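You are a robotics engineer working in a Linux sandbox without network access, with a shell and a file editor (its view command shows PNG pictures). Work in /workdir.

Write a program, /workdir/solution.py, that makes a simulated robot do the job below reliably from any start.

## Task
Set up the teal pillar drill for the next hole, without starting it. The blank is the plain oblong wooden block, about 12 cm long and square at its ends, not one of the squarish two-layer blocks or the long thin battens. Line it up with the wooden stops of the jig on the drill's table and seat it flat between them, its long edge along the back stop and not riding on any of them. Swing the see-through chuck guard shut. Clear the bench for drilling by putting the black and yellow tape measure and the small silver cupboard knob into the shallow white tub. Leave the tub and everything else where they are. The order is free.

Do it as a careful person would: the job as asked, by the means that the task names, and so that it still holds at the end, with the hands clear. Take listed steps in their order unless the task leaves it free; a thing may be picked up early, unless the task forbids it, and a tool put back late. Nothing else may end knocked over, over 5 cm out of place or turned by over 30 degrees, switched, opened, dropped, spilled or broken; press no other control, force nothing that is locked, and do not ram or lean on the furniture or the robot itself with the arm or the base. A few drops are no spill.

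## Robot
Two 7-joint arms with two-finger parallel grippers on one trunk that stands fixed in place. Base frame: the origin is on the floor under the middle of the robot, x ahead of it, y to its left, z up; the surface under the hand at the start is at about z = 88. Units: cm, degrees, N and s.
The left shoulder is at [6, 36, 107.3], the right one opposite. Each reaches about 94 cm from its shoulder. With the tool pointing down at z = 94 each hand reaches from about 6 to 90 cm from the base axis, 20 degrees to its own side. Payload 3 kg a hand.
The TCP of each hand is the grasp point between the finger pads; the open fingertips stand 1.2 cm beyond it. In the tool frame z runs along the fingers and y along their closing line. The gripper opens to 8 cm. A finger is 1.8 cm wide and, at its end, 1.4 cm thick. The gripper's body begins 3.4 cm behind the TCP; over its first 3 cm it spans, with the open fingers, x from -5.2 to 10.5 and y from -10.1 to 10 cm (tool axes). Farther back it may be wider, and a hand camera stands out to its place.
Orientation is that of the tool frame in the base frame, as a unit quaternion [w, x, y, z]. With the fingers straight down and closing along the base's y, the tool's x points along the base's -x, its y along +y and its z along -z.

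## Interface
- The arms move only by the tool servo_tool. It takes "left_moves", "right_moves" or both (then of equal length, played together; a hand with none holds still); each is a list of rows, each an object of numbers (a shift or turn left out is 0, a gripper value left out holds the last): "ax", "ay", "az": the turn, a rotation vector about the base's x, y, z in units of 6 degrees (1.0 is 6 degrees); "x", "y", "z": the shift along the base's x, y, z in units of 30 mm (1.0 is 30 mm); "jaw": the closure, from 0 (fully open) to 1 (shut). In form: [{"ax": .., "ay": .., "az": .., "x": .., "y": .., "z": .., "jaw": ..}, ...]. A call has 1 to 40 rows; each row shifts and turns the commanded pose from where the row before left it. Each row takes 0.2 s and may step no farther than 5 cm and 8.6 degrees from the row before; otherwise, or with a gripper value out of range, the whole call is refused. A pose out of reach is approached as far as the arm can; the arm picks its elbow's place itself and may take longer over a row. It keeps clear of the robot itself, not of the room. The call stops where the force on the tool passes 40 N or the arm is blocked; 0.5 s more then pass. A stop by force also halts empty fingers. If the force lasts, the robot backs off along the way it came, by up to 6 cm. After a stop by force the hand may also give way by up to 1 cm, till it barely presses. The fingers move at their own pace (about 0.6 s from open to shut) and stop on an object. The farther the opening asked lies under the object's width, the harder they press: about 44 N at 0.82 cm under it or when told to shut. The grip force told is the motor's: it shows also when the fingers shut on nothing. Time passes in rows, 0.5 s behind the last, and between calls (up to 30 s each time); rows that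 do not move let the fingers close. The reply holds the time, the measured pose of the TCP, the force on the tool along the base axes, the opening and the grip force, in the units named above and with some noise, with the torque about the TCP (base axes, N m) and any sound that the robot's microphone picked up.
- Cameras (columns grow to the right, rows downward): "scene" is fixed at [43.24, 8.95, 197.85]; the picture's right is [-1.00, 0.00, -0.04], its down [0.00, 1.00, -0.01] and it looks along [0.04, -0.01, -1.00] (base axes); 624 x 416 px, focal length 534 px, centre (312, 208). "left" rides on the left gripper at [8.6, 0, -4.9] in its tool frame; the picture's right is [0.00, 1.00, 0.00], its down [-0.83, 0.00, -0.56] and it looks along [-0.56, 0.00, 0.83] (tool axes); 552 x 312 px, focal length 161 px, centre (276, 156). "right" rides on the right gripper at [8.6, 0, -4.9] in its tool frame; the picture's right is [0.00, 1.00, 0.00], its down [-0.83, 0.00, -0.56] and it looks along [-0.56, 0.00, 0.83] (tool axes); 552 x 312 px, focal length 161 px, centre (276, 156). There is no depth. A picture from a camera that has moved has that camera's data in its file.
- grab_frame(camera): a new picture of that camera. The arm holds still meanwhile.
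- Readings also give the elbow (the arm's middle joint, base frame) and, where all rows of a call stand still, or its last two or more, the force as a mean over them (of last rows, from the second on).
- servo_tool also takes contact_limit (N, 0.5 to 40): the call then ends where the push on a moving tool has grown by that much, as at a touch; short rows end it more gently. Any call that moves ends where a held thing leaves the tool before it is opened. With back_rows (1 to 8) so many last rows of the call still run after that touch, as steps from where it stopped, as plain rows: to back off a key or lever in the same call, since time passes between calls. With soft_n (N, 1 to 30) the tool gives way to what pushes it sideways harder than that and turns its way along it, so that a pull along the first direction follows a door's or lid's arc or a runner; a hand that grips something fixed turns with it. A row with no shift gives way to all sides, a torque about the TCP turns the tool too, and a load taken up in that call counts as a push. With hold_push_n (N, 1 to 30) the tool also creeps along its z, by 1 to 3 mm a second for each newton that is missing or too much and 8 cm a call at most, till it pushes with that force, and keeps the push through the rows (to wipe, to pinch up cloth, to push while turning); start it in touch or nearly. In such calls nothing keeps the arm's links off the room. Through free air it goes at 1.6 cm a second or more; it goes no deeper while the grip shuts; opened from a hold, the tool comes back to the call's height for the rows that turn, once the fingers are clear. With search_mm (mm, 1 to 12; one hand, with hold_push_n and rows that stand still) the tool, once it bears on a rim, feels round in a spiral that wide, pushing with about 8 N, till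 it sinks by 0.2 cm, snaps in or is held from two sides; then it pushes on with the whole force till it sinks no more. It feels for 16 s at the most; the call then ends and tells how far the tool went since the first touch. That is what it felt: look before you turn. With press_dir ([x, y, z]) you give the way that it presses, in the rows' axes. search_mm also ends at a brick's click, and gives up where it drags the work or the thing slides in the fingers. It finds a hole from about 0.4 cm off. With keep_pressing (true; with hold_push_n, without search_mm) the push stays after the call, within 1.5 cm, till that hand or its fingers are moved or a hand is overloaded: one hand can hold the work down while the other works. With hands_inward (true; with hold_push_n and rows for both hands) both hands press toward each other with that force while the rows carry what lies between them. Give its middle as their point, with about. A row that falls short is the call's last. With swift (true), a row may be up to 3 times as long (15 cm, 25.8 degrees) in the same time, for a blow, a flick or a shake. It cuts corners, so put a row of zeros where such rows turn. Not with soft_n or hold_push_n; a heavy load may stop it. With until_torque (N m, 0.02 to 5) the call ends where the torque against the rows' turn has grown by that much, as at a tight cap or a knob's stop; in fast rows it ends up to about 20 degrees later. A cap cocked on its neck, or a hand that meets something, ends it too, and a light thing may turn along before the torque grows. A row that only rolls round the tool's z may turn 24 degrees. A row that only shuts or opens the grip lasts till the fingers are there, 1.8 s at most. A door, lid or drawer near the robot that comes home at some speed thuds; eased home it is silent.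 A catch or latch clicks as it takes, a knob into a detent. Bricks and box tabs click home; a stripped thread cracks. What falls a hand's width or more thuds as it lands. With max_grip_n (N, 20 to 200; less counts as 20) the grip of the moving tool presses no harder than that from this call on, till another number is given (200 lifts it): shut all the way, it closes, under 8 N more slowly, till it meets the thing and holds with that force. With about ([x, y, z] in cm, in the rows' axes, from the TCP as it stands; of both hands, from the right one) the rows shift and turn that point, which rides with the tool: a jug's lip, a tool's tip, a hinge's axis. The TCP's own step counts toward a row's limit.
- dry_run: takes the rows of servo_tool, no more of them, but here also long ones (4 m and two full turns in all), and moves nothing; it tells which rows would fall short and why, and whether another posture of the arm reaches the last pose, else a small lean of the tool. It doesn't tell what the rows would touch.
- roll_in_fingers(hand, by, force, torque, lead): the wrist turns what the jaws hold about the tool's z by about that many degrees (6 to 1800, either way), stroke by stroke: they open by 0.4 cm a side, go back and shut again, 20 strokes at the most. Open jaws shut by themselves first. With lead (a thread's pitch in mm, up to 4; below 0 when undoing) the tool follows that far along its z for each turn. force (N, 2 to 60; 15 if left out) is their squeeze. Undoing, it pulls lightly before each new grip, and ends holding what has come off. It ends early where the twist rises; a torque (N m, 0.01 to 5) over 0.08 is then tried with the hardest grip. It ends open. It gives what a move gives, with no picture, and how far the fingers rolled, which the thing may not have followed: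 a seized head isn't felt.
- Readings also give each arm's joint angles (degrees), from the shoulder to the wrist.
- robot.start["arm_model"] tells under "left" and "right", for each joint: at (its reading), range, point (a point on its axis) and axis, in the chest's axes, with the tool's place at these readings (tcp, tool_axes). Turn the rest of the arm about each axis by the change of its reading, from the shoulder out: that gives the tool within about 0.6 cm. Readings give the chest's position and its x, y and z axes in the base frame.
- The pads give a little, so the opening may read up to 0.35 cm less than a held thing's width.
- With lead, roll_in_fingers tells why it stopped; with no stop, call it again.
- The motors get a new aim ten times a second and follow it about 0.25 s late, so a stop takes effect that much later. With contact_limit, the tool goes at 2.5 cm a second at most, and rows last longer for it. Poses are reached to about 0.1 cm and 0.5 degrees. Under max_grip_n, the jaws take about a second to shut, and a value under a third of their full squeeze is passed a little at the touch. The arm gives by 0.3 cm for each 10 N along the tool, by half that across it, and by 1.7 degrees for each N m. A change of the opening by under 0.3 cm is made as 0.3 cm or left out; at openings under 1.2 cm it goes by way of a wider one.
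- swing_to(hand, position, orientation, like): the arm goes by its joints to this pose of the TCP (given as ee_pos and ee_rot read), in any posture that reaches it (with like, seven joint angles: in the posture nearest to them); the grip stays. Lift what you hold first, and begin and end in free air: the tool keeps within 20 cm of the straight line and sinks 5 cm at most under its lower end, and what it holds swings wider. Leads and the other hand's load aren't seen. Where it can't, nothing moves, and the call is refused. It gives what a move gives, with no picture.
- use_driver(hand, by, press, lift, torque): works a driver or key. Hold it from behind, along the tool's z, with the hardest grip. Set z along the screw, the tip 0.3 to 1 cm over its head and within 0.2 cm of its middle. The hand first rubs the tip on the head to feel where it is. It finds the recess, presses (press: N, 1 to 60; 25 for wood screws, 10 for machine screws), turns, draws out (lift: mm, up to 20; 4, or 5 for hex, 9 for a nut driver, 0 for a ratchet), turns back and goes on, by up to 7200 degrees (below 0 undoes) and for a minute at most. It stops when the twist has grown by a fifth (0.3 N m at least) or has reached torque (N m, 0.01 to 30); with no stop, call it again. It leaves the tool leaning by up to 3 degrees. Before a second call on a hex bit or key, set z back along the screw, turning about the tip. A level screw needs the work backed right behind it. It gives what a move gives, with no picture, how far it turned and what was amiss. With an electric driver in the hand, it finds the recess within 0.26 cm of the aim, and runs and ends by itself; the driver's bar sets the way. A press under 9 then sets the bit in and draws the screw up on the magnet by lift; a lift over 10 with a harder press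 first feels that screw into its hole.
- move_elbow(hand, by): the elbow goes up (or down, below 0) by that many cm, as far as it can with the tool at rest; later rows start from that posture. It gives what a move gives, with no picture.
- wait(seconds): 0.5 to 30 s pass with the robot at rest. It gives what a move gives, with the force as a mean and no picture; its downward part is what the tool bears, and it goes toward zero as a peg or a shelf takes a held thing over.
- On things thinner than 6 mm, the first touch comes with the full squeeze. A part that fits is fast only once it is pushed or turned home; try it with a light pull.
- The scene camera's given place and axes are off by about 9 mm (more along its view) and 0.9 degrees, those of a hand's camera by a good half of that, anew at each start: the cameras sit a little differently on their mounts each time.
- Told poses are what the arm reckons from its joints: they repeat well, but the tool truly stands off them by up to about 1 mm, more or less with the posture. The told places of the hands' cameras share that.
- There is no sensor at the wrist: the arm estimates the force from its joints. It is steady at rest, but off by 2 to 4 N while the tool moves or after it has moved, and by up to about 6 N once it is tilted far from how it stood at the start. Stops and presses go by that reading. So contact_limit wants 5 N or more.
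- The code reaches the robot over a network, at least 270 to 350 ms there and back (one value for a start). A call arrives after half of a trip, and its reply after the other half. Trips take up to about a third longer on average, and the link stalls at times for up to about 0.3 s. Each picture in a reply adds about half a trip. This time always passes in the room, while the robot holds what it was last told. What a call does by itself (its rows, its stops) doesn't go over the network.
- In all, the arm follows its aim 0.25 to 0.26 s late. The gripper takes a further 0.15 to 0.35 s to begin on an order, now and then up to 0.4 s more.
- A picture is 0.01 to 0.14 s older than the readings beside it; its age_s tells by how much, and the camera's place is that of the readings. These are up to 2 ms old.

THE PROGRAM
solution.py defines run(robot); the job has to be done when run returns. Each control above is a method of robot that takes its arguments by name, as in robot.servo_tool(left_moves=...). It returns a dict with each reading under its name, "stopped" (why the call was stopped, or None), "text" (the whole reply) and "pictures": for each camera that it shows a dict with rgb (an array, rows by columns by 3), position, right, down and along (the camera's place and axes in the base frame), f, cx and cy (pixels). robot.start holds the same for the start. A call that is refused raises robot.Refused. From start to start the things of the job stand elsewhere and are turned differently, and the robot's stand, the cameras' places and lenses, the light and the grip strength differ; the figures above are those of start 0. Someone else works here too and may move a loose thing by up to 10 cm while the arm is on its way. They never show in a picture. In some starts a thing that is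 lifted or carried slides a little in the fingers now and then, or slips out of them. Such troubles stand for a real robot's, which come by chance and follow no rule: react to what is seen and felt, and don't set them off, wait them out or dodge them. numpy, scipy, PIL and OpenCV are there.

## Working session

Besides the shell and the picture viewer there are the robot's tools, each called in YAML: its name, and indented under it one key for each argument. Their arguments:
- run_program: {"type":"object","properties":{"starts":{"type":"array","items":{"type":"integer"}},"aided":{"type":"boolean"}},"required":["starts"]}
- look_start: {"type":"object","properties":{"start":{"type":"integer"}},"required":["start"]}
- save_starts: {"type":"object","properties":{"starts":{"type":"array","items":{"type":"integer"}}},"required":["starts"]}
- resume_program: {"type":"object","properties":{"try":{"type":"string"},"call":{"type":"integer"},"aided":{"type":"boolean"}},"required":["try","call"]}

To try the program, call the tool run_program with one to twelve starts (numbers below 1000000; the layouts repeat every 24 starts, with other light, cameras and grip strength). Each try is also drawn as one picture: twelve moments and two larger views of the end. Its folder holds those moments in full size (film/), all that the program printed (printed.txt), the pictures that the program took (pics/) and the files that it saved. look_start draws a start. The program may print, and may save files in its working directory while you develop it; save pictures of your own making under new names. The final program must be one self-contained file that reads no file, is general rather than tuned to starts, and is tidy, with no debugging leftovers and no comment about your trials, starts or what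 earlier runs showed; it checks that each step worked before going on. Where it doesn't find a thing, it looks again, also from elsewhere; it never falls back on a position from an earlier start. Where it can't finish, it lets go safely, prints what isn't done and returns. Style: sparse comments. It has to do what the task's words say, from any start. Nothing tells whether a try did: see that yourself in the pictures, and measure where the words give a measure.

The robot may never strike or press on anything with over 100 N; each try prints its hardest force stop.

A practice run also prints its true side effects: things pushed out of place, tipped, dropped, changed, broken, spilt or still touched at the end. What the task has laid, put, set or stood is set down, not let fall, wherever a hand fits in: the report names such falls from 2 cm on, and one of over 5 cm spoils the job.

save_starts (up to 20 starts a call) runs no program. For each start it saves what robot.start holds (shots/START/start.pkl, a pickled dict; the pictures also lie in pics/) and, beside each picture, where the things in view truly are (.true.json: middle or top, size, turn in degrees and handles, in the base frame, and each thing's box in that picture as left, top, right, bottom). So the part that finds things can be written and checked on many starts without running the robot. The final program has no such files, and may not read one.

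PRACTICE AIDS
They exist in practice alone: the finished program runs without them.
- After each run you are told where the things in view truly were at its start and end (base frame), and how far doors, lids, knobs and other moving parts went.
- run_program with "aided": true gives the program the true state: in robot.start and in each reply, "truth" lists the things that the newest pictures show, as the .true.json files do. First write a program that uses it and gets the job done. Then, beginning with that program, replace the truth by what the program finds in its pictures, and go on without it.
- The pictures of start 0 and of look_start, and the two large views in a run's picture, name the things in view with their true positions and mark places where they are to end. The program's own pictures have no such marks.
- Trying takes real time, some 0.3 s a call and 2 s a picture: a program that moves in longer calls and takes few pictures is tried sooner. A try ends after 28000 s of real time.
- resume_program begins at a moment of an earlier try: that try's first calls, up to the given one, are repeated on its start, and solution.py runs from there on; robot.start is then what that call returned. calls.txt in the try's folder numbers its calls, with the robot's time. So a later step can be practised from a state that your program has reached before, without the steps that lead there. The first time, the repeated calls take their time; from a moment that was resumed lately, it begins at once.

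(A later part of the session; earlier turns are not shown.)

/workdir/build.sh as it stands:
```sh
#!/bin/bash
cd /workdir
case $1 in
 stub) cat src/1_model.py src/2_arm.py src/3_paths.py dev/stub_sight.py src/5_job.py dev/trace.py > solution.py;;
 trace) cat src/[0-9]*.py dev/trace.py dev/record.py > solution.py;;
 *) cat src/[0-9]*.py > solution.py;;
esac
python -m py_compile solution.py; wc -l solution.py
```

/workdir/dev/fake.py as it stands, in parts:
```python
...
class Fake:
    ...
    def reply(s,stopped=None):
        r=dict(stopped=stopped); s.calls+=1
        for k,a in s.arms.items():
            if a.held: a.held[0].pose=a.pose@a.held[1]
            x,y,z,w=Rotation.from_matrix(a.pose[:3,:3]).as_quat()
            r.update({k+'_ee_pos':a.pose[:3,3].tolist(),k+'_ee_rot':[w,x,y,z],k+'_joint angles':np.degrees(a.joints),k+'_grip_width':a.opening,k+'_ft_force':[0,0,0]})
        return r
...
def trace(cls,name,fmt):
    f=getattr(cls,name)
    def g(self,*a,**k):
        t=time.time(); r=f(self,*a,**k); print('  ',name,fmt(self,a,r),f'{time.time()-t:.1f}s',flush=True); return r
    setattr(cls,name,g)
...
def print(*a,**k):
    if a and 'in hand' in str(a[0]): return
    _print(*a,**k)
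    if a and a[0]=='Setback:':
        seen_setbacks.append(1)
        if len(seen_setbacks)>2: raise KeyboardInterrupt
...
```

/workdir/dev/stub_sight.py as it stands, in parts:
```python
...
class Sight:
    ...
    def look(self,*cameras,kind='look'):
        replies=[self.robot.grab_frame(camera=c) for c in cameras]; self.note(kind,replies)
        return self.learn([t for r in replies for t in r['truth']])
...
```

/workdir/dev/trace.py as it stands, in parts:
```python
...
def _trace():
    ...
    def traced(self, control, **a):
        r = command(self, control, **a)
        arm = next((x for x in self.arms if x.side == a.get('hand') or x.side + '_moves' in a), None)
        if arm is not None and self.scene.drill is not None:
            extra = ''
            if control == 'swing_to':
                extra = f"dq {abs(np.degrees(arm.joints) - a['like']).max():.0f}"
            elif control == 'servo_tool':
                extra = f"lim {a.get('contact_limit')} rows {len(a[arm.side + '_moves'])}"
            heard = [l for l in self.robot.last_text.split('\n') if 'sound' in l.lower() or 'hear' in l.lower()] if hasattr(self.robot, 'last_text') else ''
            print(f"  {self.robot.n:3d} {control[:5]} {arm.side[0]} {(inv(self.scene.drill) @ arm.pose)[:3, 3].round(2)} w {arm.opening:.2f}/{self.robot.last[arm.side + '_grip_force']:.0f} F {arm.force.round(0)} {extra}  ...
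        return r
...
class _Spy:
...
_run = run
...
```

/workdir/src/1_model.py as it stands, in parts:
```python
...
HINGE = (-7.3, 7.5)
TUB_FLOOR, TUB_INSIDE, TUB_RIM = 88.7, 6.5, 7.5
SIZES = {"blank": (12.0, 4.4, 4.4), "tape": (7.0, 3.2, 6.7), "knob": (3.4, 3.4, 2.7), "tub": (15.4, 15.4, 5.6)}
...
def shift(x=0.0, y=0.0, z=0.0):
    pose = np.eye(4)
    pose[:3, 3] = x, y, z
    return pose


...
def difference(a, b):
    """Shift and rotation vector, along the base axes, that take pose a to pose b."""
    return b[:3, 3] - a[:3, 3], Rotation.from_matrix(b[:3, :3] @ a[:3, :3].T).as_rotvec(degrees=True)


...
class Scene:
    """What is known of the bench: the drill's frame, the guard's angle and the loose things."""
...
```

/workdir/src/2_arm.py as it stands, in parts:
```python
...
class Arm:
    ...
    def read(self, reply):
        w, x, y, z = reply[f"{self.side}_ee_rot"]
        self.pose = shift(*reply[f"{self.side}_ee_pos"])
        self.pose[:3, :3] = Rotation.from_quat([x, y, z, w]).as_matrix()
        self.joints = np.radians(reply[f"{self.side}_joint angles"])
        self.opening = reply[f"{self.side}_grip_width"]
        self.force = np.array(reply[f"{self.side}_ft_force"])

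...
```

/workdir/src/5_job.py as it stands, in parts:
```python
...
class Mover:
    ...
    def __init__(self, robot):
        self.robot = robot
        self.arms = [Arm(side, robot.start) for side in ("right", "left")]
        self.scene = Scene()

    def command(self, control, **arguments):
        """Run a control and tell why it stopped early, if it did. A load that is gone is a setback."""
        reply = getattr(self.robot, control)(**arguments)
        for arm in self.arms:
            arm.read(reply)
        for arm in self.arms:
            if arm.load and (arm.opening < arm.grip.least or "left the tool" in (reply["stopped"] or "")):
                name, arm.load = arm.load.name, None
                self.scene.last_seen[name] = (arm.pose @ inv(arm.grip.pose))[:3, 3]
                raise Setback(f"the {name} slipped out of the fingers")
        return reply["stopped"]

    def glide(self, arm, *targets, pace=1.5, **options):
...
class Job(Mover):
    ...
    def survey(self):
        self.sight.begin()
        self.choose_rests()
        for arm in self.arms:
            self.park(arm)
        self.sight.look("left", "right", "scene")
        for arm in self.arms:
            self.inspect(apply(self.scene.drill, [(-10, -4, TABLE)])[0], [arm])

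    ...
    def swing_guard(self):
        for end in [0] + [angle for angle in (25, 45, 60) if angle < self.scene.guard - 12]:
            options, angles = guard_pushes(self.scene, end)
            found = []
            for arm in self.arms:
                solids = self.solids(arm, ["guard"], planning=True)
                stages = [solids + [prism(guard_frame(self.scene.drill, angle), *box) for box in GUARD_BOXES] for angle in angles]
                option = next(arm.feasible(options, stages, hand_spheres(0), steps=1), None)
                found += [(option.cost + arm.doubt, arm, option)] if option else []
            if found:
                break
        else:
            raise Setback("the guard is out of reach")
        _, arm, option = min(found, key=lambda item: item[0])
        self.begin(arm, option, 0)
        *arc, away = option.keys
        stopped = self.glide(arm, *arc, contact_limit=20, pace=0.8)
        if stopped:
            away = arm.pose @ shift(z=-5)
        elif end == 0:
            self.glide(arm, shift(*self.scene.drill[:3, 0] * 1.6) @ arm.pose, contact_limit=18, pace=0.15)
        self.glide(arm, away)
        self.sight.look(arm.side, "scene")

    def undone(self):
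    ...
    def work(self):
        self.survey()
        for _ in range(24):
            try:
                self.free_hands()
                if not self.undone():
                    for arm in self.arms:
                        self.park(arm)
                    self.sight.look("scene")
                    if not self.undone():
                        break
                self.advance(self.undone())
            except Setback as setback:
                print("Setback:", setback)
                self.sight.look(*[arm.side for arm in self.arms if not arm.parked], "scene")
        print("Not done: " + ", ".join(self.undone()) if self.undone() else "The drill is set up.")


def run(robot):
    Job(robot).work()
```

```bash
cd /workdir && ls -la runs/009_start0 runs/009_start1 | grep -v '^d'; head -150 runs/009_start0/printed.txt | cut -c1-170 | grep -v swing
```

```text
runs/009_start0:
total 1700
-rw-r--r--  1 agent agent    3926 Jan  1  1970 calls.txt
-rw-r--r--  1 agent agent 1650028 Jan  1  1970 film.png
-rw-r--r--  1 agent agent   11151 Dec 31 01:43 printed.txt
-rw-r--r--  1 agent agent   53752 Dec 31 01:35 solution.py

runs/009_start1:
total 1940
-rw-r--r--  1 agent agent    3038 Jan  1  1970 calls.txt
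-rw-r--r--  1 agent agent 1895802 Jan  1  1970 film.png
-rw-r--r--  1 agent agent    9086 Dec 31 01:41 printed.txt
-rw-r--r--  1 agent agent   53752 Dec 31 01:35 solution.py
survey
park right
park left
inspect
inspect
park right
plan blank
pick right blank
park left
   33 servo r [-60.32 -87.41 129.66] w 7.41/0 F [-0. -0.  0.] lim None rows 3  
   39 servo r [-21.86 -19.32  99.82] w 7.41/0 F [ 0.  0. -1.] lim 14 rows 1  
   40 servo r [-21.79 -19.4   95.24] w 7.41/0 F [ 0. -0. -1.] lim 14 rows 4  
   42 servo r [-21.79 -19.25  95.41] w 7.41/0 F [ 0. -1. -1.] lim 14 rows 1  
   43 servo r [-21.84 -19.36  90.75] w 7.41/0 F [-0. -2.  1.] lim 14 rows 4  
   44 servo r [-21.84 -19.37  90.75] w 4.41/44 F [-1. -2.  0.] lim None rows 3  
   45 servo r [-21.89 -19.36  95.3 ] w 4.41/44 F [-1. -2. -0.] lim None rows 5  
put right
Setback: the blank slipped out of the fingers
plan blank
pick right blank
   51 servo r [ -5.98 -23.2   95.36] w 7.41/0 F [-1.  1.  0.] lim None rows 3  
   55 servo r [ -6.23 -23.15  99.82] w 7.41/0 F [-0. -1.  1.] lim 14 rows 1  
   56 servo r [ -6.25 -23.13  95.28] w 7.41/0 F [-1. -0. -0.] lim 14 rows 4  
   58 servo r [ -6.24 -23.11  95.31] w 7.41/0 F [-1. -0. -1.] lim 14 rows 1  
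   59 servo r [ -6.18 -23.02  90.72] w 7.41/0 F [ 0. -0.  1.] lim 14 rows 4  
   60 servo r [ -6.17 -23.04  90.76] w 4.41/44 F [0. 0. 1.] lim None rows 3  
   61 servo r [ -6.26 -23.17  95.28] w 4.41/44 F [ 0. -1. -1.] lim None rows 5  
put right
   65 servo r [  0.53 -24.98  93.27] w 4.41/44 F [-0. -0. -1.] lim 7 rows 3  
   66 servo r [  0.5  -24.98  90.78] w 4.41/44 F [ 0. -1.  0.] lim 6 rows 12 stopped in row 12 (right hand): the force on the tool changed by as much as was asked; the co
release right
   67 servo r [  0.49 -24.98  90.79] w 5.69/0 F [-0. -0.  0.] lim None rows 3  
   68 servo r [  0.5  -24.97  97.79] w 5.69/0 F [-0.  0. -1.] lim None rows 8  
plan blank
pick right blank
   70 servo r [  0.5  -24.98  97.76] w 7.41/0 F [-0.  0. -1.] lim None rows 3  
   76 servo r [  2.16 -33.9   95.85] w 7.41/0 F [-0.  2. -1.] lim 14 rows 1  
   77 servo r [  1.41 -30.14  93.55] w 7.41/0 F [-2.  1. -2.] lim 14 rows 3  
   79 servo r [  1.4  -30.15  93.56] w 7.41/0 F [-2.  1. -3.] lim 14 rows 1  
   80 servo r [  0.75 -26.38  91.11] w 7.41/0 F [-0.  2. -0.] lim 14 rows 4  
   81 servo r [  0.74 -26.34  91.15] w 4.41/44 F [-1.  2. -0.] lim None rows 3  
Setback: the blank slipped out of the fingers
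plan blank
pick right blank
   85 servo r [  0.76 -26.36  95.68] w 7.37/0 F [-1.  1. -0.] lim None rows 3  
   89 servo r [  2.39 -34.06  95.73] w 7.37/0 F [-0.  1. -1.] lim 14 rows 1  
   90 servo r [  1.57 -30.28  93.55] w 7.37/0 F [-1.  1. -0.] lim 14 rows 3  
   92 servo r [  1.71 -30.37  93.46] w 7.37/0 F [-1.  2. -1.] lim 14 rows 1  
   93 servo r [  0.92 -26.55  91.3 ] w 7.37/0 F [ 1.  0. -1.] lim 14 rows 4  
   94 servo r [  0.93 -26.53  91.24] w 4.41/44 F [ 1.  1. -1.] lim None rows 3  
   95 servo r [  0.92 -26.44  95.68] w 4.41/44 F [-0.  1. -2.] lim None rows 5  
insert right
   in hand off [-0.03 -0.02 -0.02] drill frame [ -9.  -13.  107.3]
  102 servo r [ -6.   -13.29 107.63] w 4.41/44 F [-1.  2. -2.] lim 14 rows 4  
   in hand off [ 0.02  0.03 -0.  ] drill frame [ -6.   -9.  106.6]
  104 servo r [-2.0000e-02 -4.3800e+00  1.0692e+02] w 4.41/44 F [-1.  1. -2.] lim 14 rows 8  
   in hand off [-0.01 -0.02 -0.  ] drill frame [ 0.000e+00 -1.000e-01  1.059e+02]
  106 servo r [-1.0000e-02 -4.2300e+00  1.0666e+02] w 4.41/44 F [-1.  1. -3.] lim 10 rows 1  
  107 servo r [-1.0000e-02 -4.3100e+00  1.0525e+02] w 4.41/44 F [ 0.  0. -1.] lim 7 rows 8  
   in hand off [ 0.03  0.01 -0.04] drill frame [  0.    0.  104.2]
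  109 servo r [  0.27  -4.3  105.26] w 4.41/44 F [0. 2. 1.] lim 5 rows 3  
release right
  110 servo r [  0.28  -4.31 105.14] w 5.69/0 F [ 0.  1. -1.] lim None rows 3  
  111 servo r [  0.29  -9.51 108.42] w 5.69/0 F [ 1.  3. -1.] lim None rows 7  
  113 servo r [ -8.95 -17.13 108.28] w 5.69/0 F [-1.  2. -0.] lim 14 rows 9  
plan knob
pick right knob
  114 servo r [ -8.98 -17.15 108.28] w 6.40/0 F [-0.  1. -0.] lim None rows 3  
  123 servo r [-27.83  11.93  98.18] w 6.40/0 F [ 0.  0. -1.] lim 14 rows 1  
  124 servo r [-26.81  11.47  93.85] w 6.40/0 F [ 0.  1. -0.] lim 14 rows 3  
  126 servo r [-26.82  11.53  93.9 ] w 6.40/0 F [0. 1. 0.] lim 14 rows 1  
  127 servo r [-25.62  11.09  89.51] w 6.40/0 F [1. 0. 0.] lim 14 rows 4  
  128 servo r [-25.63  11.11  89.52] w 3.24/44 F [1. 1. 0.] lim None rows 3  
  129 servo r [-25.66  11.06  94.1 ] w 3.24/44 F [ 0.  0. -1.] lim None rows 5  
put right
  138 servo r [-13.21 -38.29  93.52] w 3.04/44 F [ 0. -0. -0.] lim 7 rows 7  
  139 servo r [-13.18 -38.35  91.01] w 3.04/44 F [ 1.  0. -0.] lim 6 rows 11  
release right
  140 servo r [-13.17 -38.37  91.01] w 4.76/0 F [ 2.  0. -0.] lim None rows 3  
  141 servo r [-15.04 -37.66  97.72] w 4.76/0 F [-0.  1. -1.] lim None rows 8  
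plan tape
pick right tape
  143 servo r [-15.03 -37.64  97.74] w 6.24/0 F [-1.  1. -1.] lim None rows 3  
  150 servo r [-26.6    1.09  99.81] w 6.24/0 F [ 0.  1. -2.] lim 14 rows 1  
  151 servo r [-24.78  -0.71  96.07] w 6.24/0 F [ 0.  0. -1.] lim 14 rows 4  
  153 servo r [-24.77  -0.68  96.12] w 6.24/0 F [ 0. -0. -1.] lim 14 rows 1  
  154 servo r [-22.92  -2.6   92.35] w 6.24/0 F [ 0. -0.  0.] lim 14 rows 4  
  155 servo r [-22.94  -2.59  92.41] w 3.20/44 F [-0. -1. -0.] lim None rows 3  
  156 servo r [-22.94  -2.53  96.88] w 3.20/44 F [-1. -1. -4.] lim None rows 5  
put right
```

View /workdir/runs/009_start0/film.png

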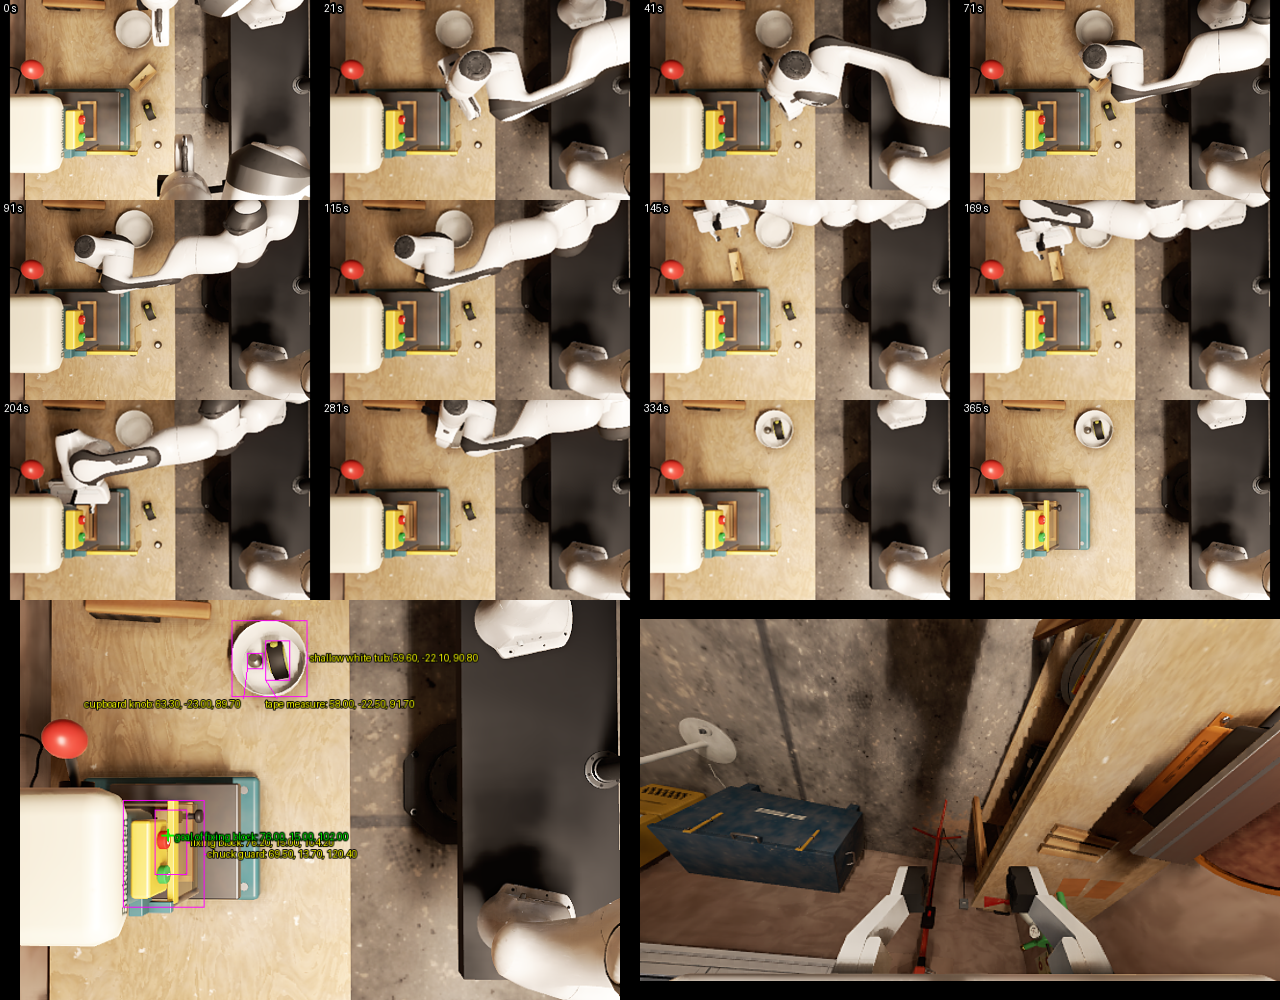

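```bash
cd /workdir && find /workdir -name "look*" | head; ls -la runs/008_start0 | head -30; grep -n "probe" -r dev/*.py | head; grep -n "looks.json" solution.py; ls runs/009_start0/pics | wc -l; ls runs/009_start0/pics | head -30 | tr '\n' ' '; grep grab runs/009_start0/calls.txt | head -12
```

```text
total 1728
drwxr-xr-x  4 agent agent    4096 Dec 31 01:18 .
drwxr-xr-x 11 agent agent    4096 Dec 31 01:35 ..
-rw-r--r--  1 agent agent    2446 Jan  1  1970 calls.txt
drwxr-xr-x  2 agent agent    4096 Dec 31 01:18 film
-rw-r--r--  1 agent agent 1684886 Jan  1  1970 film.png
drwxr-xr-x  2 agent agent    4096 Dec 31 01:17 pics
-rw-r--r--  1 agent agent    2270 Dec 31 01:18 printed.txt
-rw-r--r--  1 agent agent   54805 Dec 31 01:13 solution.py
dev/exp_grip.py:3:    for ext in ('json','txt','npy','npz','bin','pkl','csv','log'): open('probe.'+ext,'w').write('[1]')
649:        with open('looks.json','w') as f: json.dump(self.log,f)
98
000_left.json 000_left.png 000_right.json 000_right.png 000_scene.json 000_scene.png 009_left.json 009_left.png 010_right.json 010_right.png 011_scene.json 011_scene.png 016_right.json 016_right.png 017_scene.json 017_scene.png 031_left.json 031_left.png 032_scene.json 032_scene.png 047_right.json 047_right.png 048_scene.json 048_scene.png 051_right.json 051_right.png 062_right.json 062_right.png 063_scene.json 063_scene.png 7 12.8 s grab_frame
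8 13.3 s grab_frame
9 13.9 s grab_frame
13 21.2 s grab_frame
14 21.8 s grab_frame
25 41.5 s grab_frame
26 42.1 s grab_frame
37 70.9 s grab_frame
38 71.5 s grab_frame
41 76.1 s grab_frame
49 90.5 s grab_frame
50 91.2 s grab_frame
```

```bash
cd /workdir && ls -la runs/007_start3; sed -n 1,8p dev/exp_grip.py; sed -n 640,660p solution.py
```

```text
total 1716
drwxr-xr-x  4 agent agent    4096 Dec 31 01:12 .
drwxr-xr-x 11 agent agent    4096 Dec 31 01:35 ..
-rw-r--r--  1 agent agent    1246 Jan  1  1970 calls.txt
drwxr-xr-x  2 agent agent    4096 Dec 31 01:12 film
-rw-r--r--  1 agent agent 1643562 Jan  1  1970 film.png
drwxr-xr-x  2 agent agent    4096 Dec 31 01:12 pics
-rw-r--r--  1 agent agent    3304 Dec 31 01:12 printed.txt
-rw-r--r--  1 agent agent       3 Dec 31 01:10 probe.bin
-rw-r--r--  1 agent agent       3 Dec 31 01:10 probe.csv
-rw-r--r--  1 agent agent       3 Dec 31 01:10 probe.json
-rw-r--r--  1 agent agent       3 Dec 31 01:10 probe.log
-rw-r--r--  1 agent agent       3 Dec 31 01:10 probe.npy
-rw-r--r--  1 agent agent       3 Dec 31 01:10 probe.npz
-rw-r--r--  1 agent agent       3 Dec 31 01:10 probe.pkl
-rw-r--r--  1 agent agent       3 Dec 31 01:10 probe.txt
-rw-r--r--  1 agent agent   50362 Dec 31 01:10 solution.py
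def run(robot):
    robot=_Spy(robot); j=Job(robot); j.sight.begin()
    for ext in ('json','txt','npy','npz','bin','pkl','csv','log'): open('probe.'+ext,'w').write('[1]')
    j.sight.look('scene')
    if 'blank' not in j.scene.things:
        for a in j.arms: j.park(a)
        j.sight.look('scene')
    def report(arm):
                if k=='tape' and t['foot_top_z'][1]-t['foot_top_z'][0]<4.5: size=(7.0,6.7,3.2)
                if k in held: self.held=pose; continue
                self.scene.things[k]=Thing(k,pose,size); seen.add(k)
        return seen
    def note(self, kind, replies):
        if getattr(self.robot,'fake',False): return
        self.log.append(dict(kind=kind,pics=[(r.get('call',0),c) for r in replies for c in r['pictures']],
            truth=list({t['name']:t for r in replies for t in r['truth']}.values()),
            arms={a.side:dict(pose=a.pose.tolist(),joints=a.joints.tolist(),opening=a.opening,load=a.load and [a.load.name,list(a.load.size)],grip=a.load and a.grip.pose.tolist()) for a in self.arms}))
        with open('looks.json','w') as f: json.dump(self.log,f)
    def begin(self):
        self.note('begin',[self.robot.start]); self.learn(self.robot.start['truth'])
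        assert self.scene.drill is not None
    def look(self,*cameras,kind='look'):
        replies=[self.robot.grab_frame(camera=c) for c in cameras]; self.note(kind,replies)
        return self.learn([t for r in replies for t in r['truth']])
    def blank_in_hand(self,arm):
        self.look(arm.side,kind='hand'); pose=arm.pose@inv(arm.grip.pose)
        print('   in hand off',(inv(pose)@self.held)[:3,3].round(2),'drill frame',(inv(self.scene.drill)@self.held)[:3,3].round(2))
        pose[:3,3]=self.held[:3,3]
        return inv(pose)@arm.pose
```

```bash
cd /workdir && sed -i "s/if getattr(self.robot,'fake',False): return/if getattr(self.robot,'fake',False) is True: return/" dev/stub_sight.py && sed -i 's/TUB_FLOOR, TUB_INSIDE, TUB_RIM = 88.7/TUB_FLOOR, TUB_INSIDE, TUB_RIM = 88.4/' src/1_model.py && python - <<'E'
p='/workdir/src/5_job.py'; s=open(p).read()
s=s.replace("""        for arm in self.arms:
            arm.read(reply)
        for arm in self.arms:
            if arm.load and""","""        self.clicked |= "click" in reply["text"]
        for arm in self.arms:
            arm.read(reply)
        for arm in self.arms:
            if arm.load and""")
s=s.replace("""        self.scene = Scene()
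""","""        self.scene = Scene()
        self.clicked = False
""")
s=s.replace("""        *arc, away = option.keys
        stopped = self.glide(arm, *arc, contact_limit=20, pace=0.8)
        if stopped:
            away = arm.pose @ shift(z=-5)
        elif end == 0:
            self.glide(arm, shift(*self.scene.drill[:3, 0] * 1.6) @ arm.pose, contact_limit=18, pace=0.15)
        self.glide(arm, away)
        self.sight.look(arm.side, "scene")
""","""        *arc, last, _ = option.keys
        self.clicked = False
        stopped = self.glide(arm, *arc, shift(*self.scene.drill[:3, 0] * -0.7) @ last, contact_limit=12, pace=0.8)
        if end == 0 and norm(difference(arm.pose, last)[0]) < 2.5:
            self.press_home(arm)
        self.glide(arm, arm.pose @ shift(z=-5))
        self.sight.look(arm.side, "scene")

    def press_home(self, arm):
        \"\"\"Ease the guard on, a little harder after each stop, till its catch clicks.\"\"\"
        limit = 12
        for _ in range(10):
            if self.clicked or limit > 32:
                return
            if self.glide(arm, shift(*self.scene.drill[:3, 0] * 0.3) @ arm.pose, contact_limit=limit, pace=0.08):
                limit += 10
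""").replace("        stopped = self.glide(arm, *arc, shift(","        self.glide(arm, *arc, shift(")
s=s.replace("""        self.sight.look("left", "right", "scene")
        for arm""","""        self.sight.look("scene")
        for arm""")
open(p,'w').write(s)
p='/workdir/dev/trace.py'; s=open(p).read()
s=s.replace("""def run(robot):
    _run(_Spy(robot))""","""def run(robot):
    import builtins
    np.set_printoptions(suppress=True)
    with open('trace.txt', 'w') as log:
        def both(*a, **k):
            builtins.print(*a, file=log, flush=True)
            if a and str(a[0]).startswith(('Setback', 'Not done', 'The drill', '!')): builtins.print(*a)
        globals()['print'] = both
        _run(_Spy(robot))""")
s=s.replace("heard = [l for","heard = [self.robot.last.get('heard')] * ('heard' in self.robot.last) + [l for")
open(p,'w').write(s)
p='/workdir/dev/fake.py'; s=open(p).read()
s=s.replace("r=dict(stopped=stopped);","r=dict(stopped=stopped,text='click' if s.guard<1 else '');")
open(p,'w').write(s)
E
./build.sh stub
```

```text
1102 solution.py
```

run_program:
  starts: [2,3,5,7,11,14]
  aided: true

```text
start 2: the program ran to its end; ended at 419 s after 238 calls; force stops 1, the hardest at 51 N; side effects: none; picture: runs/010_start2/film.png
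truly, at the start (base frame, cm): fixing block middle [56.2, 52.1, 90.2], turned -165.0 degrees; drill jig top [50.2, 78.5, 102.0], turned -45.0 degrees; chuck guard middle [34.1, 71.9, 120.4], turned to 90.0 degrees (shut 0.0, open 100.0); tape measure middle [40.4, 60.7, 91.3], turned -158.0 degrees; shallow white tub middle [70.0, 45.3, 90.8], turned -130.0 degrees; cupboard knob middle [32.4, 62.0, 89.3], turned -96.0 degrees; drill stop button middle [45.3, 70.5, 133.2], slid to -0.0 (shut 0.0, open 0.4); drill start button middle [42.2, 73.6, 133.2], slid to -0.0 (shut 0.0, open 0.4); drill feed lever middle [57.6, 71.4, 138.2], turned to -0.0 degrees (shut 0.0, open 95.0); drill quill middle [50.2, 78.5, 128.3], slid to -0.0 (shut 0.0, open 6.5); drill chuck middle [50.2, 78.5, 120.4], turned to 0.0 degrees (shut 0.0, open 360.0)
truly, at the end (base frame, cm): fixing block middle [50.3, 78.5, 104.2], turned 135.0 degrees; drill jig top [50.2, 78.5, 102.0], turned -45.0 degrees; chuck guard middle [46.5, 73.0, 120.4], turned to 0.0 degrees (shut 0.0, open 100.0); tape measure middle [72.2, 45.8, 91.7], turned -120.0 degrees; shallow white tub middle [70.0, 45.3, 90.8], turned -130.0 degrees; cupboard knob middle [67.0, 44.4, 89.7], turned -70.0 degrees; drill stop button middle [45.3, 70.5, 133.2], slid to -0.0 (shut 0.0, open 0.4); drill start button middle [42.2, 73.6, 133.2], slid to -0.0 (shut 0.0, open 0.4); drill feed lever middle [57.6, 71.4, 138.2], turned to -0.0 degrees (shut 0.0, open 95.0); drill quill middle [50.2, 78.5, 128.3], slid to -0.0 (shut 0.0, open 6.5); drill chuck middle [50.2, 78.5, 120.4], turned to 0.0 degrees (shut 0.0, open 360.0)
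truly, parts that move: chuck guard turns from 0 (shut) to 100 (open) degrees: 90 at the start, 0 to 100 on the way, 0 at the end; drill stop button slides from 0 (shut) to 4 (open) mm: -0 at the start, -0 to -0 on the way, -0 at the end; drill start button slides from 0 (shut) to 4 (open) mm: -0 at the start, -0 to -0 on the way, -0 at the end; drill feed lever turns from 0 (shut) to 95 (open) degrees: -0 at the start, -0 to -0 on the way, -0 at the end; drill quill slides from 0 (shut) to 65 (open) mm: -0 at the start, -0 to -0 on the way, -0 at the end; drill chuck turns from 0 (shut) to 360 (open) degrees: 0 at the start, 0 to 0 on the way, 0 at the end; first block hole bottom slides from 0 (shut) to 24 (open) mm: 0 at the start, 0 to 0 on the way, 0 at the end; air clamp valve turns from 0 (shut) to 90 (open) degrees: -0 at the start, -0 to -0 on the way, -0 at the end
Setback: the blank slipped out of the fingers
Setback: the blank slipped out of the fingers
Setback: the blank slipped out of the fingers
Setback: no way to set the blank down
Setback: the blank slipped out of the fingers
The drill is set up.

start 3: the program ran to its end; ended at 310 s after 154 calls; force stops 0; side effects: none; picture: runs/010_start3/film.png
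truly, at the start (base frame, cm): fixing block middle [59.2, -17.3, 90.2], turned -11.0 degrees; drill jig top [92.6, -21.9, 102.0], turned -135.0 degrees; chuck guard middle [86.0, -5.9, 120.4], turned to 90.0 degrees (shut 0.0, open 100.0); tape measure middle [67.9, -11.6, 91.3], turned 3.0 degrees; shallow white tub middle [74.0, -49.5, 90.8], turned 129.0 degrees; cupboard knob middle [71.5, 0.6, 89.3], turned -180.0 degrees; drill feed lever middle [85.5, -29.3, 138.2], turned to -0.0 degrees (shut 0.0, open 95.0); drill stop button middle [84.7, -17.1, 133.2], slid to -0.0 (shut 0.0, open 0.4); drill start button middle [87.8, -13.9, 133.2], slid to -0.0 (shut 0.0, open 0.4)
truly, at the end (base frame, cm): fixing block middle [92.7, -22.0, 104.2], turned 45.0 degrees; drill jig top [92.6, -21.9, 102.0], turned -135.0 degrees; chuck guard middle [87.2, -18.2, 120.4], turned to 0.0 degrees (shut 0.0, open 100.0); tape measure middle [75.2, -50.6, 91.7], turned 0.0 degrees; shallow white tub middle [74.0, -49.5, 90.8], turned 129.0 degrees; cupboard knob middle [71.6, -46.8, 89.7], turned 176.0 degrees; sanding disc middle [32.1, -81.6, 108.0], turned to -0.0 degrees (shut 0.0, open 360.0)
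truly, parts that move: chuck guard turns from 0 (shut) to 100 (open) degrees: 90 at the start, 0 to 90 on the way, 0 at the end; drill feed lever turns from 0 (shut) to 95 (open) degrees: -0 at the start, -0 to -0 on the way, -0 at the end; drill stop button slides from 0 (shut) to 4 (open) mm: -0 at the start, -0 to -0 on the way, -0 at the end; drill start button slides from 0 (shut) to 4 (open) mm: -0 at the start, -0 to -0 on the way, -0 at the end; sanding disc turns from 0 (shut) to 360 (open) degrees: -0 at the start, -0 to -0 on the way, -0 at the end; drill chuck turns from 0 (shut) to 360 (open) degrees: 0 at the start, 0 to 0 on the way, 0 at the end; drill quill slides from 0 (shut) to 65 (open) mm: -0 at the start, -0 to -0 on the way, -0 at the end; first block hole bottom slides from 0 (shut) to 24 (open) mm: 0 at the start, 0 to 0 on the way, 0 at the end
The drill is set up.

start 5: the program ran to its end; ended at 314 s after 162 calls; force stops 0; side effects: none; picture: runs/010_start5/film.png
truly, at the start (base frame, cm): fixing block middle [79.8, -13.1, 90.2], turned -166.0 degrees; drill jig top [81.0, 15.0, 102.0], turned -90.0 degrees; chuck guard middle [65.0, 21.6, 120.4], turned to 90.0 degrees (shut 0.0, open 100.0); tape measure middle [58.3, 6.2, 91.3], turned 140.0 degrees; shallow white tub middle [61.4, -35.2, 90.8], turned -82.0 degrees; cupboard knob middle [51.2, 9.3, 89.3], turned 165.0 degrees; drill start button middle [71.9, 17.2, 133.2], slid to -0.0 (shut 0.0, open 0.4); drill stop button middle [71.9, 12.8, 133.2], slid to -0.0 (shut 0.0, open 0.4); drill quill middle [81.0, 15.0, 128.3], slid to -0.0 (shut 0.0, open 6.5); drill feed lever middle [81.2, 4.7, 138.2], turned to -0.0 degrees (shut 0.0, open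 95.0); drill chuck middle [81.0, 15.0, 120.4], turned to 0.0 degrees (shut 0.0, open 360.0)
truly, at the end (base frame, cm): fixing block middle [81.2, 15.0, 104.2], turned 90.0 degrees; drill jig top [81.0, 15.0, 102.0], turned -90.0 degrees; chuck guard middle [74.5, 13.7, 120.4], turned to 0.0 degrees (shut 0.0, open 100.0); tape measure middle [63.2, -36.7, 91.7], turned 139.0 degrees; shallow white tub middle [61.4, -35.2, 90.8], turned -82.0 degrees; cupboard knob middle [58.7, -32.7, 89.7], turned 161.0 degrees
truly, parts that move: chuck guard turns from 0 (shut) to 100 (open) degrees: 90 at the start, 0 to 90 on the way, 0 at the end; drill start button slides from 0 (shut) to 4 (open) mm: -0 at the start, -0 to -0 on the way, -0 at the end; drill stop button slides from 0 (shut) to 4 (open) mm: -0 at the start, -0 to -0 on the way, -0 at the end; drill quill slides from 0 (shut) to 65 (open) mm: -0 at the start, -0 to -0 on the way, -0 at the end; drill feed lever turns from 0 (shut) to 95 (open) degrees: -0 at the start, -0 to -0 on the way, -0 at the end; drill chuck turns from 0 (shut) to 360 (open) degrees: 0 at the start, 0 to 0 on the way, 0 at the end; sanding disc turns from 0 (shut) to 360 (open) degrees: -0 at the start, -0 to -0 on the way, -0 at the end; first block hole bottom slides from 0 (shut) to 24 (open) mm: 0 at the start, 0 to 0 on the way, 0 at the end
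Setback: the blank slipped out of the fingers
Setback: the knob slipped out of the fingers
The drill is set up.

start 7: the program ran to its end; ended at 298 s after 149 calls; force stops 0; side effects: none; picture: runs/010_start7/film.png
truly, at the start (base frame, cm): fixing block middle [67.3, -9.0, 90.2], turned -153.0 degrees; drill jig top [76.0, 15.0, 102.0], turned -90.0 degrees; chuck guard middle [60.0, 21.6, 120.4], turned to 90.0 degrees (shut 0.0, open 100.0); tape measure middle [57.4, 9.9, 91.3], turned -20.0 degrees; shallow white tub middle [60.0, -26.5, 90.8], turned 58.0 degrees; cupboard knob middle [52.8, 18.6, 89.3], turned 150.0 degrees; drill start button middle [66.9, 17.2, 133.2], slid to -0.0 (shut 0.0, open 0.4); drill stop button middle [66.9, 12.8, 133.2], slid to -0.0 (shut 0.0, open 0.4); drill quill middle [76.0, 15.0, 128.3], slid to -0.0 (shut 0.0, open 6.5); drill speed dial middle [82.0, 22.7, 133.5], turned to 0.0 degrees (shut 0.0, open 90.0); drill chuck middle [76.0, 15.0, 120.4], turned to 0.0 degrees (shut 0.0, open 360.0); drill feed lever middle [76.2, 4.7, 138.2], turned to -0.0 degrees (shut 0.0, open 95.0)
truly, at the end (base frame, cm): fixing block middle [76.2, 15.1, 104.2], turned -90.0 degrees; drill jig top [76.0, 15.0, 102.0], turned -90.0 degrees; chuck guard middle [69.5, 13.7, 120.4], turned to 0.0 degrees (shut 0.0, open 100.0); tape measure middle [62.0, -27.4, 91.7], turned 20.0 degrees; shallow white tub middle [60.0, -26.5, 90.8], turned 58.0 degrees; cupboard knob middle [57.8, -24.6, 89.7], turned 130.0 degrees
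truly, parts that move: chuck guard turns from 0 (shut) to 100 (open) degrees: 90 at the start, 0 to 90 on the way, 0 at the end; drill start button slides from 0 (shut) to 4 (open) mm: -0 at the start, -0 to -0 on the way, -0 at the end; drill stop button slides from 0 (shut) to 4 (open) mm: -0 at the start, -0 to -0 on the way, -0 at the end; drill quill slides from 0 (shut) to 65 (open) mm: -0 at the start, -0 to -0 on the way, -0 at the end; drill speed dial turns from 0 (shut) to 90 (open) degrees: 0 at the start, 0 to 0 on the way, 0 at the end; drill chuck turns from 0 (shut) to 360 (open) degrees: 0 at the start, 0 to 0 on the way, 0 at the end; drill feed lever turns from 0 (shut) to 95 (open) degrees: -0 at the start, -0 to -0 on the way, -0 at the end; clamp ram slides from 0 (shut) to 70 (open) mm: -0 at the start, -0 to -0 on the way, -0 at the end
The drill is set up.

start 11: the program ran to its end; ended at 269 s after 141 calls; force stops 0; side effects: none; picture: runs/010_start11/film.png
truly, at the start (base frame, cm): fixing block middle [78.3, -30.1, 90.2], turned 1.0 degrees; drill jig top [92.6, -14.9, 102.0], turned -135.0 degrees; chuck guard middle [86.0, 1.2, 120.4], turned to 90.0 degrees (shut 0.0, open 100.0); tape measure middle [70.3, -9.9, 91.3], turned -140.0 degrees; shallow white tub middle [68.7, -43.3, 90.8], turned 33.0 degrees; cupboard knob middle [64.4, -0.2, 89.3], turned 13.0 degrees; drill feed lever middle [85.5, -22.2, 138.2], turned to -0.0 degrees (shut 0.0, open 95.0)
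truly, at the end (base frame, cm): fixing block middle [92.7, -15.1, 104.2], turned 45.0 degrees; drill jig top [92.6, -14.9, 102.0], turned -135.0 degrees; chuck guard middle [87.2, -11.1, 120.4], turned to 0.0 degrees (shut 0.0, open 100.0); tape measure middle [67.4, -44.1, 91.7], turned 120.0 degrees; shallow white tub middle [68.7, -43.3, 90.8], turned 33.0 degrees; cupboard knob middle [71.9, -43.0, 89.7], turned 28.0 degrees; drill feed lever middle [85.5, -22.2, 138.2], turned to -0.0 degrees (shut 0.0, open 95.0)
truly, parts that move: chuck guard turns from 0 (shut) to 100 (open) degrees: 90 at the start, 0 to 90 on the way, 0 at the end; drill feed lever turns from 0 (shut) to 95 (open) degrees: -0 at the start, -0 to -0 on the way, -0 at the end; drill stop button slides from 0 (shut) to 4 (open) mm: -0 at the start, -0 to -0 on the way, -0 at the end; drill quill slides from 0 (shut) to 65 (open) mm: -0 at the start, -0 to -0 on the way, -0 at the end; drill chuck turns from 0 (shut) to 360 (open) degrees: 0 at the start, 0 to 0 on the way, 0 at the end; drill start button slides from 0 (shut) to 4 (open) mm: -0 at the start, -0 to -0 on the way, -0 at the end; first block hole bottom slides from 0 (shut) to 24 (open) mm: 0 at the start, 0 to 0 on the way, 0 at the end; air clamp valve turns from 0 (shut) to 90 (open) degrees: -0 at the start, -0 to -0 on the way, -0 at the end
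Setback: the blank is not where it was
The drill is set up.

start 14: the program ran to its end; ended at 330 s after 209 calls; force stops 1, the hardest at 40 N; side effects: none; picture: runs/010_start14/film.png
truly, at the start (base frame, cm): fixing block middle [60.7, 52.8, 90.2], turned 122.0 degrees; drill jig top [50.2, 71.4, 102.0], turned -45.0 degrees; chuck guard middle [34.1, 64.8, 120.4], turned to 90.0 degrees (shut 0.0, open 100.0); tape measure middle [38.9, 49.3, 91.3], turned -164.0 degrees; shallow white tub middle [63.6, 31.3, 90.8], turned 56.0 degrees; cupboard knob middle [25.4, 55.5, 89.3], turned 140.0 degrees; drill stop button middle [45.3, 63.4, 133.2], slid to -0.0 (shut 0.0, open 0.4); drill start button middle [42.2, 66.6, 133.2], slid to -0.0 (shut 0.0, open 0.4); drill feed lever middle [57.6, 64.3, 138.2], turned to -0.0 degrees (shut 0.0, open 95.0); drill quill middle [50.2, 71.4, 128.3], slid to -0.0 (shut 0.0, open 6.5); drill chuck middle [50.2, 71.4, 120.4], turned to 0.0 degrees (shut 0.0, open 360.0)
truly, at the end (base frame, cm): fixing block middle [50.4, 71.6, 104.2], turned -45.0 degrees; drill jig top [50.2, 71.4, 102.0], turned -45.0 degrees; chuck guard middle [46.5, 66.0, 120.4], turned to 0.0 degrees (shut 0.0, open 100.0); tape measure middle [62.2, 30.8, 91.7], turned -160.0 degrees; shallow white tub middle [63.6, 31.3, 90.8], turned 56.0 degrees; cupboard knob middle [25.4, 55.5, 89.3], turned 140.0 degrees; drill stop button middle [45.3, 63.4, 133.2], slid to -0.0 (shut 0.0, open 0.4); drill start button middle [42.2, 66.6, 133.2], slid to -0.0 (shut 0.0, open 0.4); drill chuck middle [50.2, 71.4, 120.4], turned to 0.0 degrees (shut 0.0, open 360.0); drill quill middle [50.2, 71.4, 128.3], slid to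 -0.0 (shut 0.0, open 6.5); drill feed lever middle [57.6, 64.3, 138.2], turned to -0.0 degrees (shut 0.0, open 95.0)
truly, parts that move: chuck guard turns from 0 (shut) to 100 (open) degrees: 90 at the start, 0 to 100 on the way, 0 at the end; drill stop button slides from 0 (shut) to 4 (open) mm: -0 at the start, -0 to -0 on the way, -0 at the end; drill start button slides from 0 (shut) to 4 (open) mm: -0 at the start, -0 to -0 on the way, -0 at the end; drill feed lever turns from 0 (shut) to 95 (open) degrees: -0 at the start, -0 to -0 on the way, -0 at the end; drill quill slides from 0 (shut) to 65 (open) mm: -0 at the start, -0 to -0 on the way, -0 at the end; drill chuck turns from 0 (shut) to 360 (open) degrees: 0 at the start, 0 to 0 on the way, 0 at the end; clamp ram slides from 0 (shut) to 70 (open) mm: -0 at the start, -0 to -0 on the way, -0 at the end; air clamp valve turns from 0 (shut) to 90 (open) degrees: -0 at the start, -0 to -0 on the way, -0 at the end
ough: stopped (left hand): the force on the tool passed its limit at 40 N (the readings are from after the stop); the commanded pose is now the measured one
Setback: the left arm did not get through: stopped (left hand): the arm was blocked (forearm on something outside); the commanded pose is now the measured one
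Setback: the left arm did not get through: stopped (left hand): the arm was blocked (forearm on something outside); the commanded pose is now the measured one
Setback: the left arm did not get through: stopped (left hand): the arm was blocked (forearm on something outside); the commanded pose is now the measured one
Setback: the left arm did not get through: stopped (left hand): the arm was blocked (forearm on something outside); the commanded pose is now the measured one
Setback: the left arm did not get through: stopped (left hand): the arm was blocked (forearm on something outside); the commanded pose is now the measured one
Setback: the left arm did not get through: stopped (left hand): the arm was blocked; the commanded pose is now the measured one
Setback: the left arm did not get through: stopped (left hand): the arm was blocked; the commanded pose is now the measured one
Setback: the left arm did not get through: stopped (left hand): the arm was blocked (forearm on something outside); the commanded pose is now the measured one
Setback: the left arm did not get through: stopped (left hand): the arm was blocked; the commanded pose is now the measured one
Setback: the left arm did not get through: stopped (left hand): the arm was blocked (forearm on something outside); the commanded pose is now the measured one
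Setback: the left arm did not get through: stopped (left hand): the arm was blocked (forearm on something outside); the commanded pose is now the measured one
Setback: the left arm did not get through: stopped (left hand): the arm was blocked (forearm on something outside); the commanded pose is now the measured one
Setback: the left arm did not get through: stopped (left hand): the arm was blocked (forearm on something outside); the commanded pose is now the measured one
Setback: the left arm did not get through: stopped (left hand): the arm was blocked (forearm on something outside); the commanded pose is now the measured one
Setback: the left arm did not get through: stopped (left hand): the arm was blocked (forearm on something outside); the commanded pose is now the measured one
Setback: no way was found for: knob
Not done: knob
```

```bash
cd /workdir; ls runs/010_start14; grep -n -B14 -A6 -m1 "Setback" runs/010_start14/trace.txt | cut -c1-190; echo ======; grep -n -B12 -A25 "passed its limit" runs/010_start2/trace.txt | cut -c1-150; echo =====;  grep -n -B8 -A3 "Setback" runs/010_start11/trace.txt | cut -c1-150
```

```text
calls.txt
film
film.png
looks.json
pics
printed.txt
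solution.py
trace.txt
36-put left
37-   36 swing l [-11.31 -26.08  99.93] w 4.40/26 F [-2.  2. -0.] dq 1  
38-   37 swing l [-17.18 -27.84 106.42] w 4.40/26 F [-2.  1. -4.] dq 2  
39-   38 swing l [-19.87 -25.81 109.65] w 4.40/26 F [-2.  2. -2.] dq 1  
40-   39 swing l [-21.01 -22.13 110.65] w 4.40/26 F [ 0.  3. -3.] dq 1  
41-   40 swing l [-20.52 -18.19 106.76] w 4.40/26 F [-2.  2. -2.] dq 0  
42-   41 swing l [-24.83 -15.19  99.47] w 4.40/26 F [-3.  3. -3.] dq 1  
43-   42 swing l [-26.47 -11.28 104.53] w 4.40/26 F [-2.  0. -2.] dq 4  
44-   43 swing l [-27.5   -4.55 112.38] w 4.40/26 F [-0.  1. -1.] dq 4  
45-   44 swing l [-31.35   1.06 113.22] w 4.40/26 F [-1.  3. -2.] dq 5  
46-   45 swing l [-32.16   3.28 112.29] w 4.40/26 F [-1.  2. -3.] dq 5  
47-   46 swing l [-31.78  13.07 110.36] w 4.40/26 F [-0.  0. -1.] dq 5  
48-   47 swing l [-25.43  17.72 105.05] w 4.40/26 F [-0.  0. -2.] dq 2  
49-   48 swing l [-25.31  19.03 103.4 ] w 4.40/26 F [-2.  3. -1.] dq 17 stopped (left hand): the arm was blocked (forearm on something outside); the commanded pose is now the measured one 
50:Setback: the left arm did not get through: stopped (left hand): the arm was blocked (forearm on something outside); the commanded pose is now the measured one
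51-put left
52-   51 swing l [-25.14  21.23 101.35] w 4.40/26 F [ 0.  1. -2.] dq 23 stopped (left hand): the arm was blocked (forearm on something outside); the commanded pose is now the measured one 
53-Setback: the left arm did not get through: stopped (left hand): the arm was blocked (forearm on something outside); the commanded pose is now the measured one
54-put left
55-   54 swing l [-24.52  22.67  99.86] w 4.40/26 F [-0.  1. -2.] dq 17 stopped (left hand): the arm was blocked (forearm on something outside); the commanded pose is now the measured one 
56-Setback: the left arm did not get through: stopped (left hand): the arm was blocked (forearm on something outside); the commanded pose is now the measured one
======
165-plan tape
166-pick left tape
167-  192 servo l [-13.6  -35.54  97.8 ] w 6.14/0 F [-1.  1.  0.] lim None rows 3  
168-  193 swing l [ -9.38 -32.64  97.78] w 6.14/0 F [-2. -1.  1.] dq 3  
169-  194 swing l [ -5.7  -27.38  97.47] w 6.14/0 F [-1. -0. -0.] dq 4  
170-  195 swing l [ -5.85 -25.01  96.51] w 6.14/0 F [ 0. -0.  1.] dq 4  
171-  196 swing l [ -7.93 -21.7   94.86] w 6.14/0 F [ 1. -1.  0.] dq 5  
172-  197 swing l [ -9.23 -18.22  96.52] w 6.14/0 F [ 1. -0. -1.] dq 4  
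173-  198 swing l [-12.83 -14.37  97.55] w 6.14/0 F [ 1.  0. -2.] dq 4  
174-  199 swing l [-18.31 -13.02  98.47] w 6.14/0 F [0. 0. 0.] dq 2  
175-  200 swing l [-22.94  -6.28  99.37] w 6.14/0 F [ 0.  1. -2.] dq 1  
176-  201 swing l [-22.68  -5.17  99.82] w 6.14/0 F [ 20. -12. -29.] dq 2  
177:  204 servo l [-22.69  -5.14  99.8 ] w 6.14/0 F [ 4.  1. -4.] lim 14 rows 2 stopped in row 1 (left hand): the force on the tool passed its limit a
178-  205 servo l [-21.47  -4.79  96.9 ] w 6.14/0 F [-1. -0.  2.] lim 14 rows 3  
179-  207 servo l [-21.31  -4.93  96.78] w 6.14/0 F [-2. -0.  1.] lim 14 rows 1  
180-  208 servo l [-19.93  -5.49  92.6 ] w 6.14/0 F [-1.  1.  2.] lim 14 rows 3  
181-  209 servo l [-19.93  -5.47  92.6 ] w 3.22/40 F [-1.  1.  1.] lim None rows 3  
182-  210 servo l [-19.92  -5.44  97.02] w 3.22/40 F [-1.  1. -3.] lim None rows 5  
183-put left
184-  211 swing l [-17.32 -13.42  98.37] w 3.22/40 F [-2. -0. -2.] dq 2  
185-  212 swing l [-14.11 -16.79 100.51] w 3.22/40 F [-1. -0. -2.] dq 1  
186-  213 swing l [ -8.02 -38.62 100.96] w 3.20/40 F [ 0.  0. -2.] dq 3  
187-  216 servo l [ -7.99 -38.71  95.58] w 3.20/40 F [ 0. -0. -3.] lim 7 rows 7  
188-  217 servo l [ -8.   -38.65  93.04] w 3.20/40 F [-0. -0. -2.] lim 6 rows 12 stopped in row 12 (left hand): the force on the tool changed by as mu
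189-release left
190-  218 servo l [ -8.03 -38.76  93.02] w 4.50/0 F [-1.  0.  1.] lim None rows 3  
191-  219 servo l [-10.25 -39.36  99.56] w 4.50/0 F [ 0.  0. -0.] lim None rows 8  
192-swing_guard
193-  221 servo l [-10.25 -39.32  99.54] w 0.00/30 F [ 0.  0. -0.] lim None rows 3  
194-  222 swing l [-14.55 -15.36 122.13] w 0.00/32 F [0. 0. 1.] dq 1  
195-  223 swing l [-18.63  -4.6  126.74] w 0.00/31 F [ 0. -0. -0.] dq 0  
196-  224 swing l [-17.86   4.82 129.42] w 0.00/31 F [-1.  0.  0.] dq 1  
197-  225 swing l [-16.42   9.46 130.01] w 0.00/31 F [-1.  0.  0.] dq 2  
198-  226 swing l [-15.61  13.12 128.56] w 0.00/31 F [-2.  0.  2.] dq 3  
199-  227 swing l [-14.42  15.92 121.39] w 0.00/31 F [-1.  2.  2.] dq 2  
200-  228 servo l [ -9.81  -0.93 119.54] w 0.00/31 F [-0.  1.  0.] lim 12 rows 36  ['click', 'heard: click']
201-  229 servo l [-13.61  -0.93 122.73] w 0.00/31 F [ 1.  1. -0.] lim None rows 4  
202-park left
=====
24-   20 swing l [-91.32  17.35 144.03] w 8.01/0 F [ 1.  1. -0.] dq 0  
25-   21 swing l [-116.06    7.42  129.61] w 8.01/0 F [ 1. -0. -1.] dq 2  
26-   22 servo r [-19.67 -49.53 129.66] w 7.39/0 F [-1.  0.  0.] lim None rows 3  
27-   23 swing r [ -7.   -33.64 119.79] w 7.39/0 F [-2.  1.  1.] dq 1  
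28-   24 swing r [  0.64 -20.94  99.83] w 7.39/0 F [-1. -0. -1.] dq 1  
29-   27 servo r [  0.6  -20.8   99.83] w 7.39/0 F [-2. -1.  2.] lim 14 rows 1  
30-   28 servo r [  0.71 -20.84  95.26] w 7.39/0 F [-2.  0.  2.] lim 14 rows 4  
31-   30 servo r [  0.61 -20.92  99.81] w 7.39/0 F [-1. -1.  2.] lim 14 rows 4  
32:Setback: the blank is not where it was
33-plan blank
34-pick right blank
35-   33 swing r [ -6.97 -25.92  99.86] w 7.39/0 F [ 2. -1.  2.] dq 1  
```

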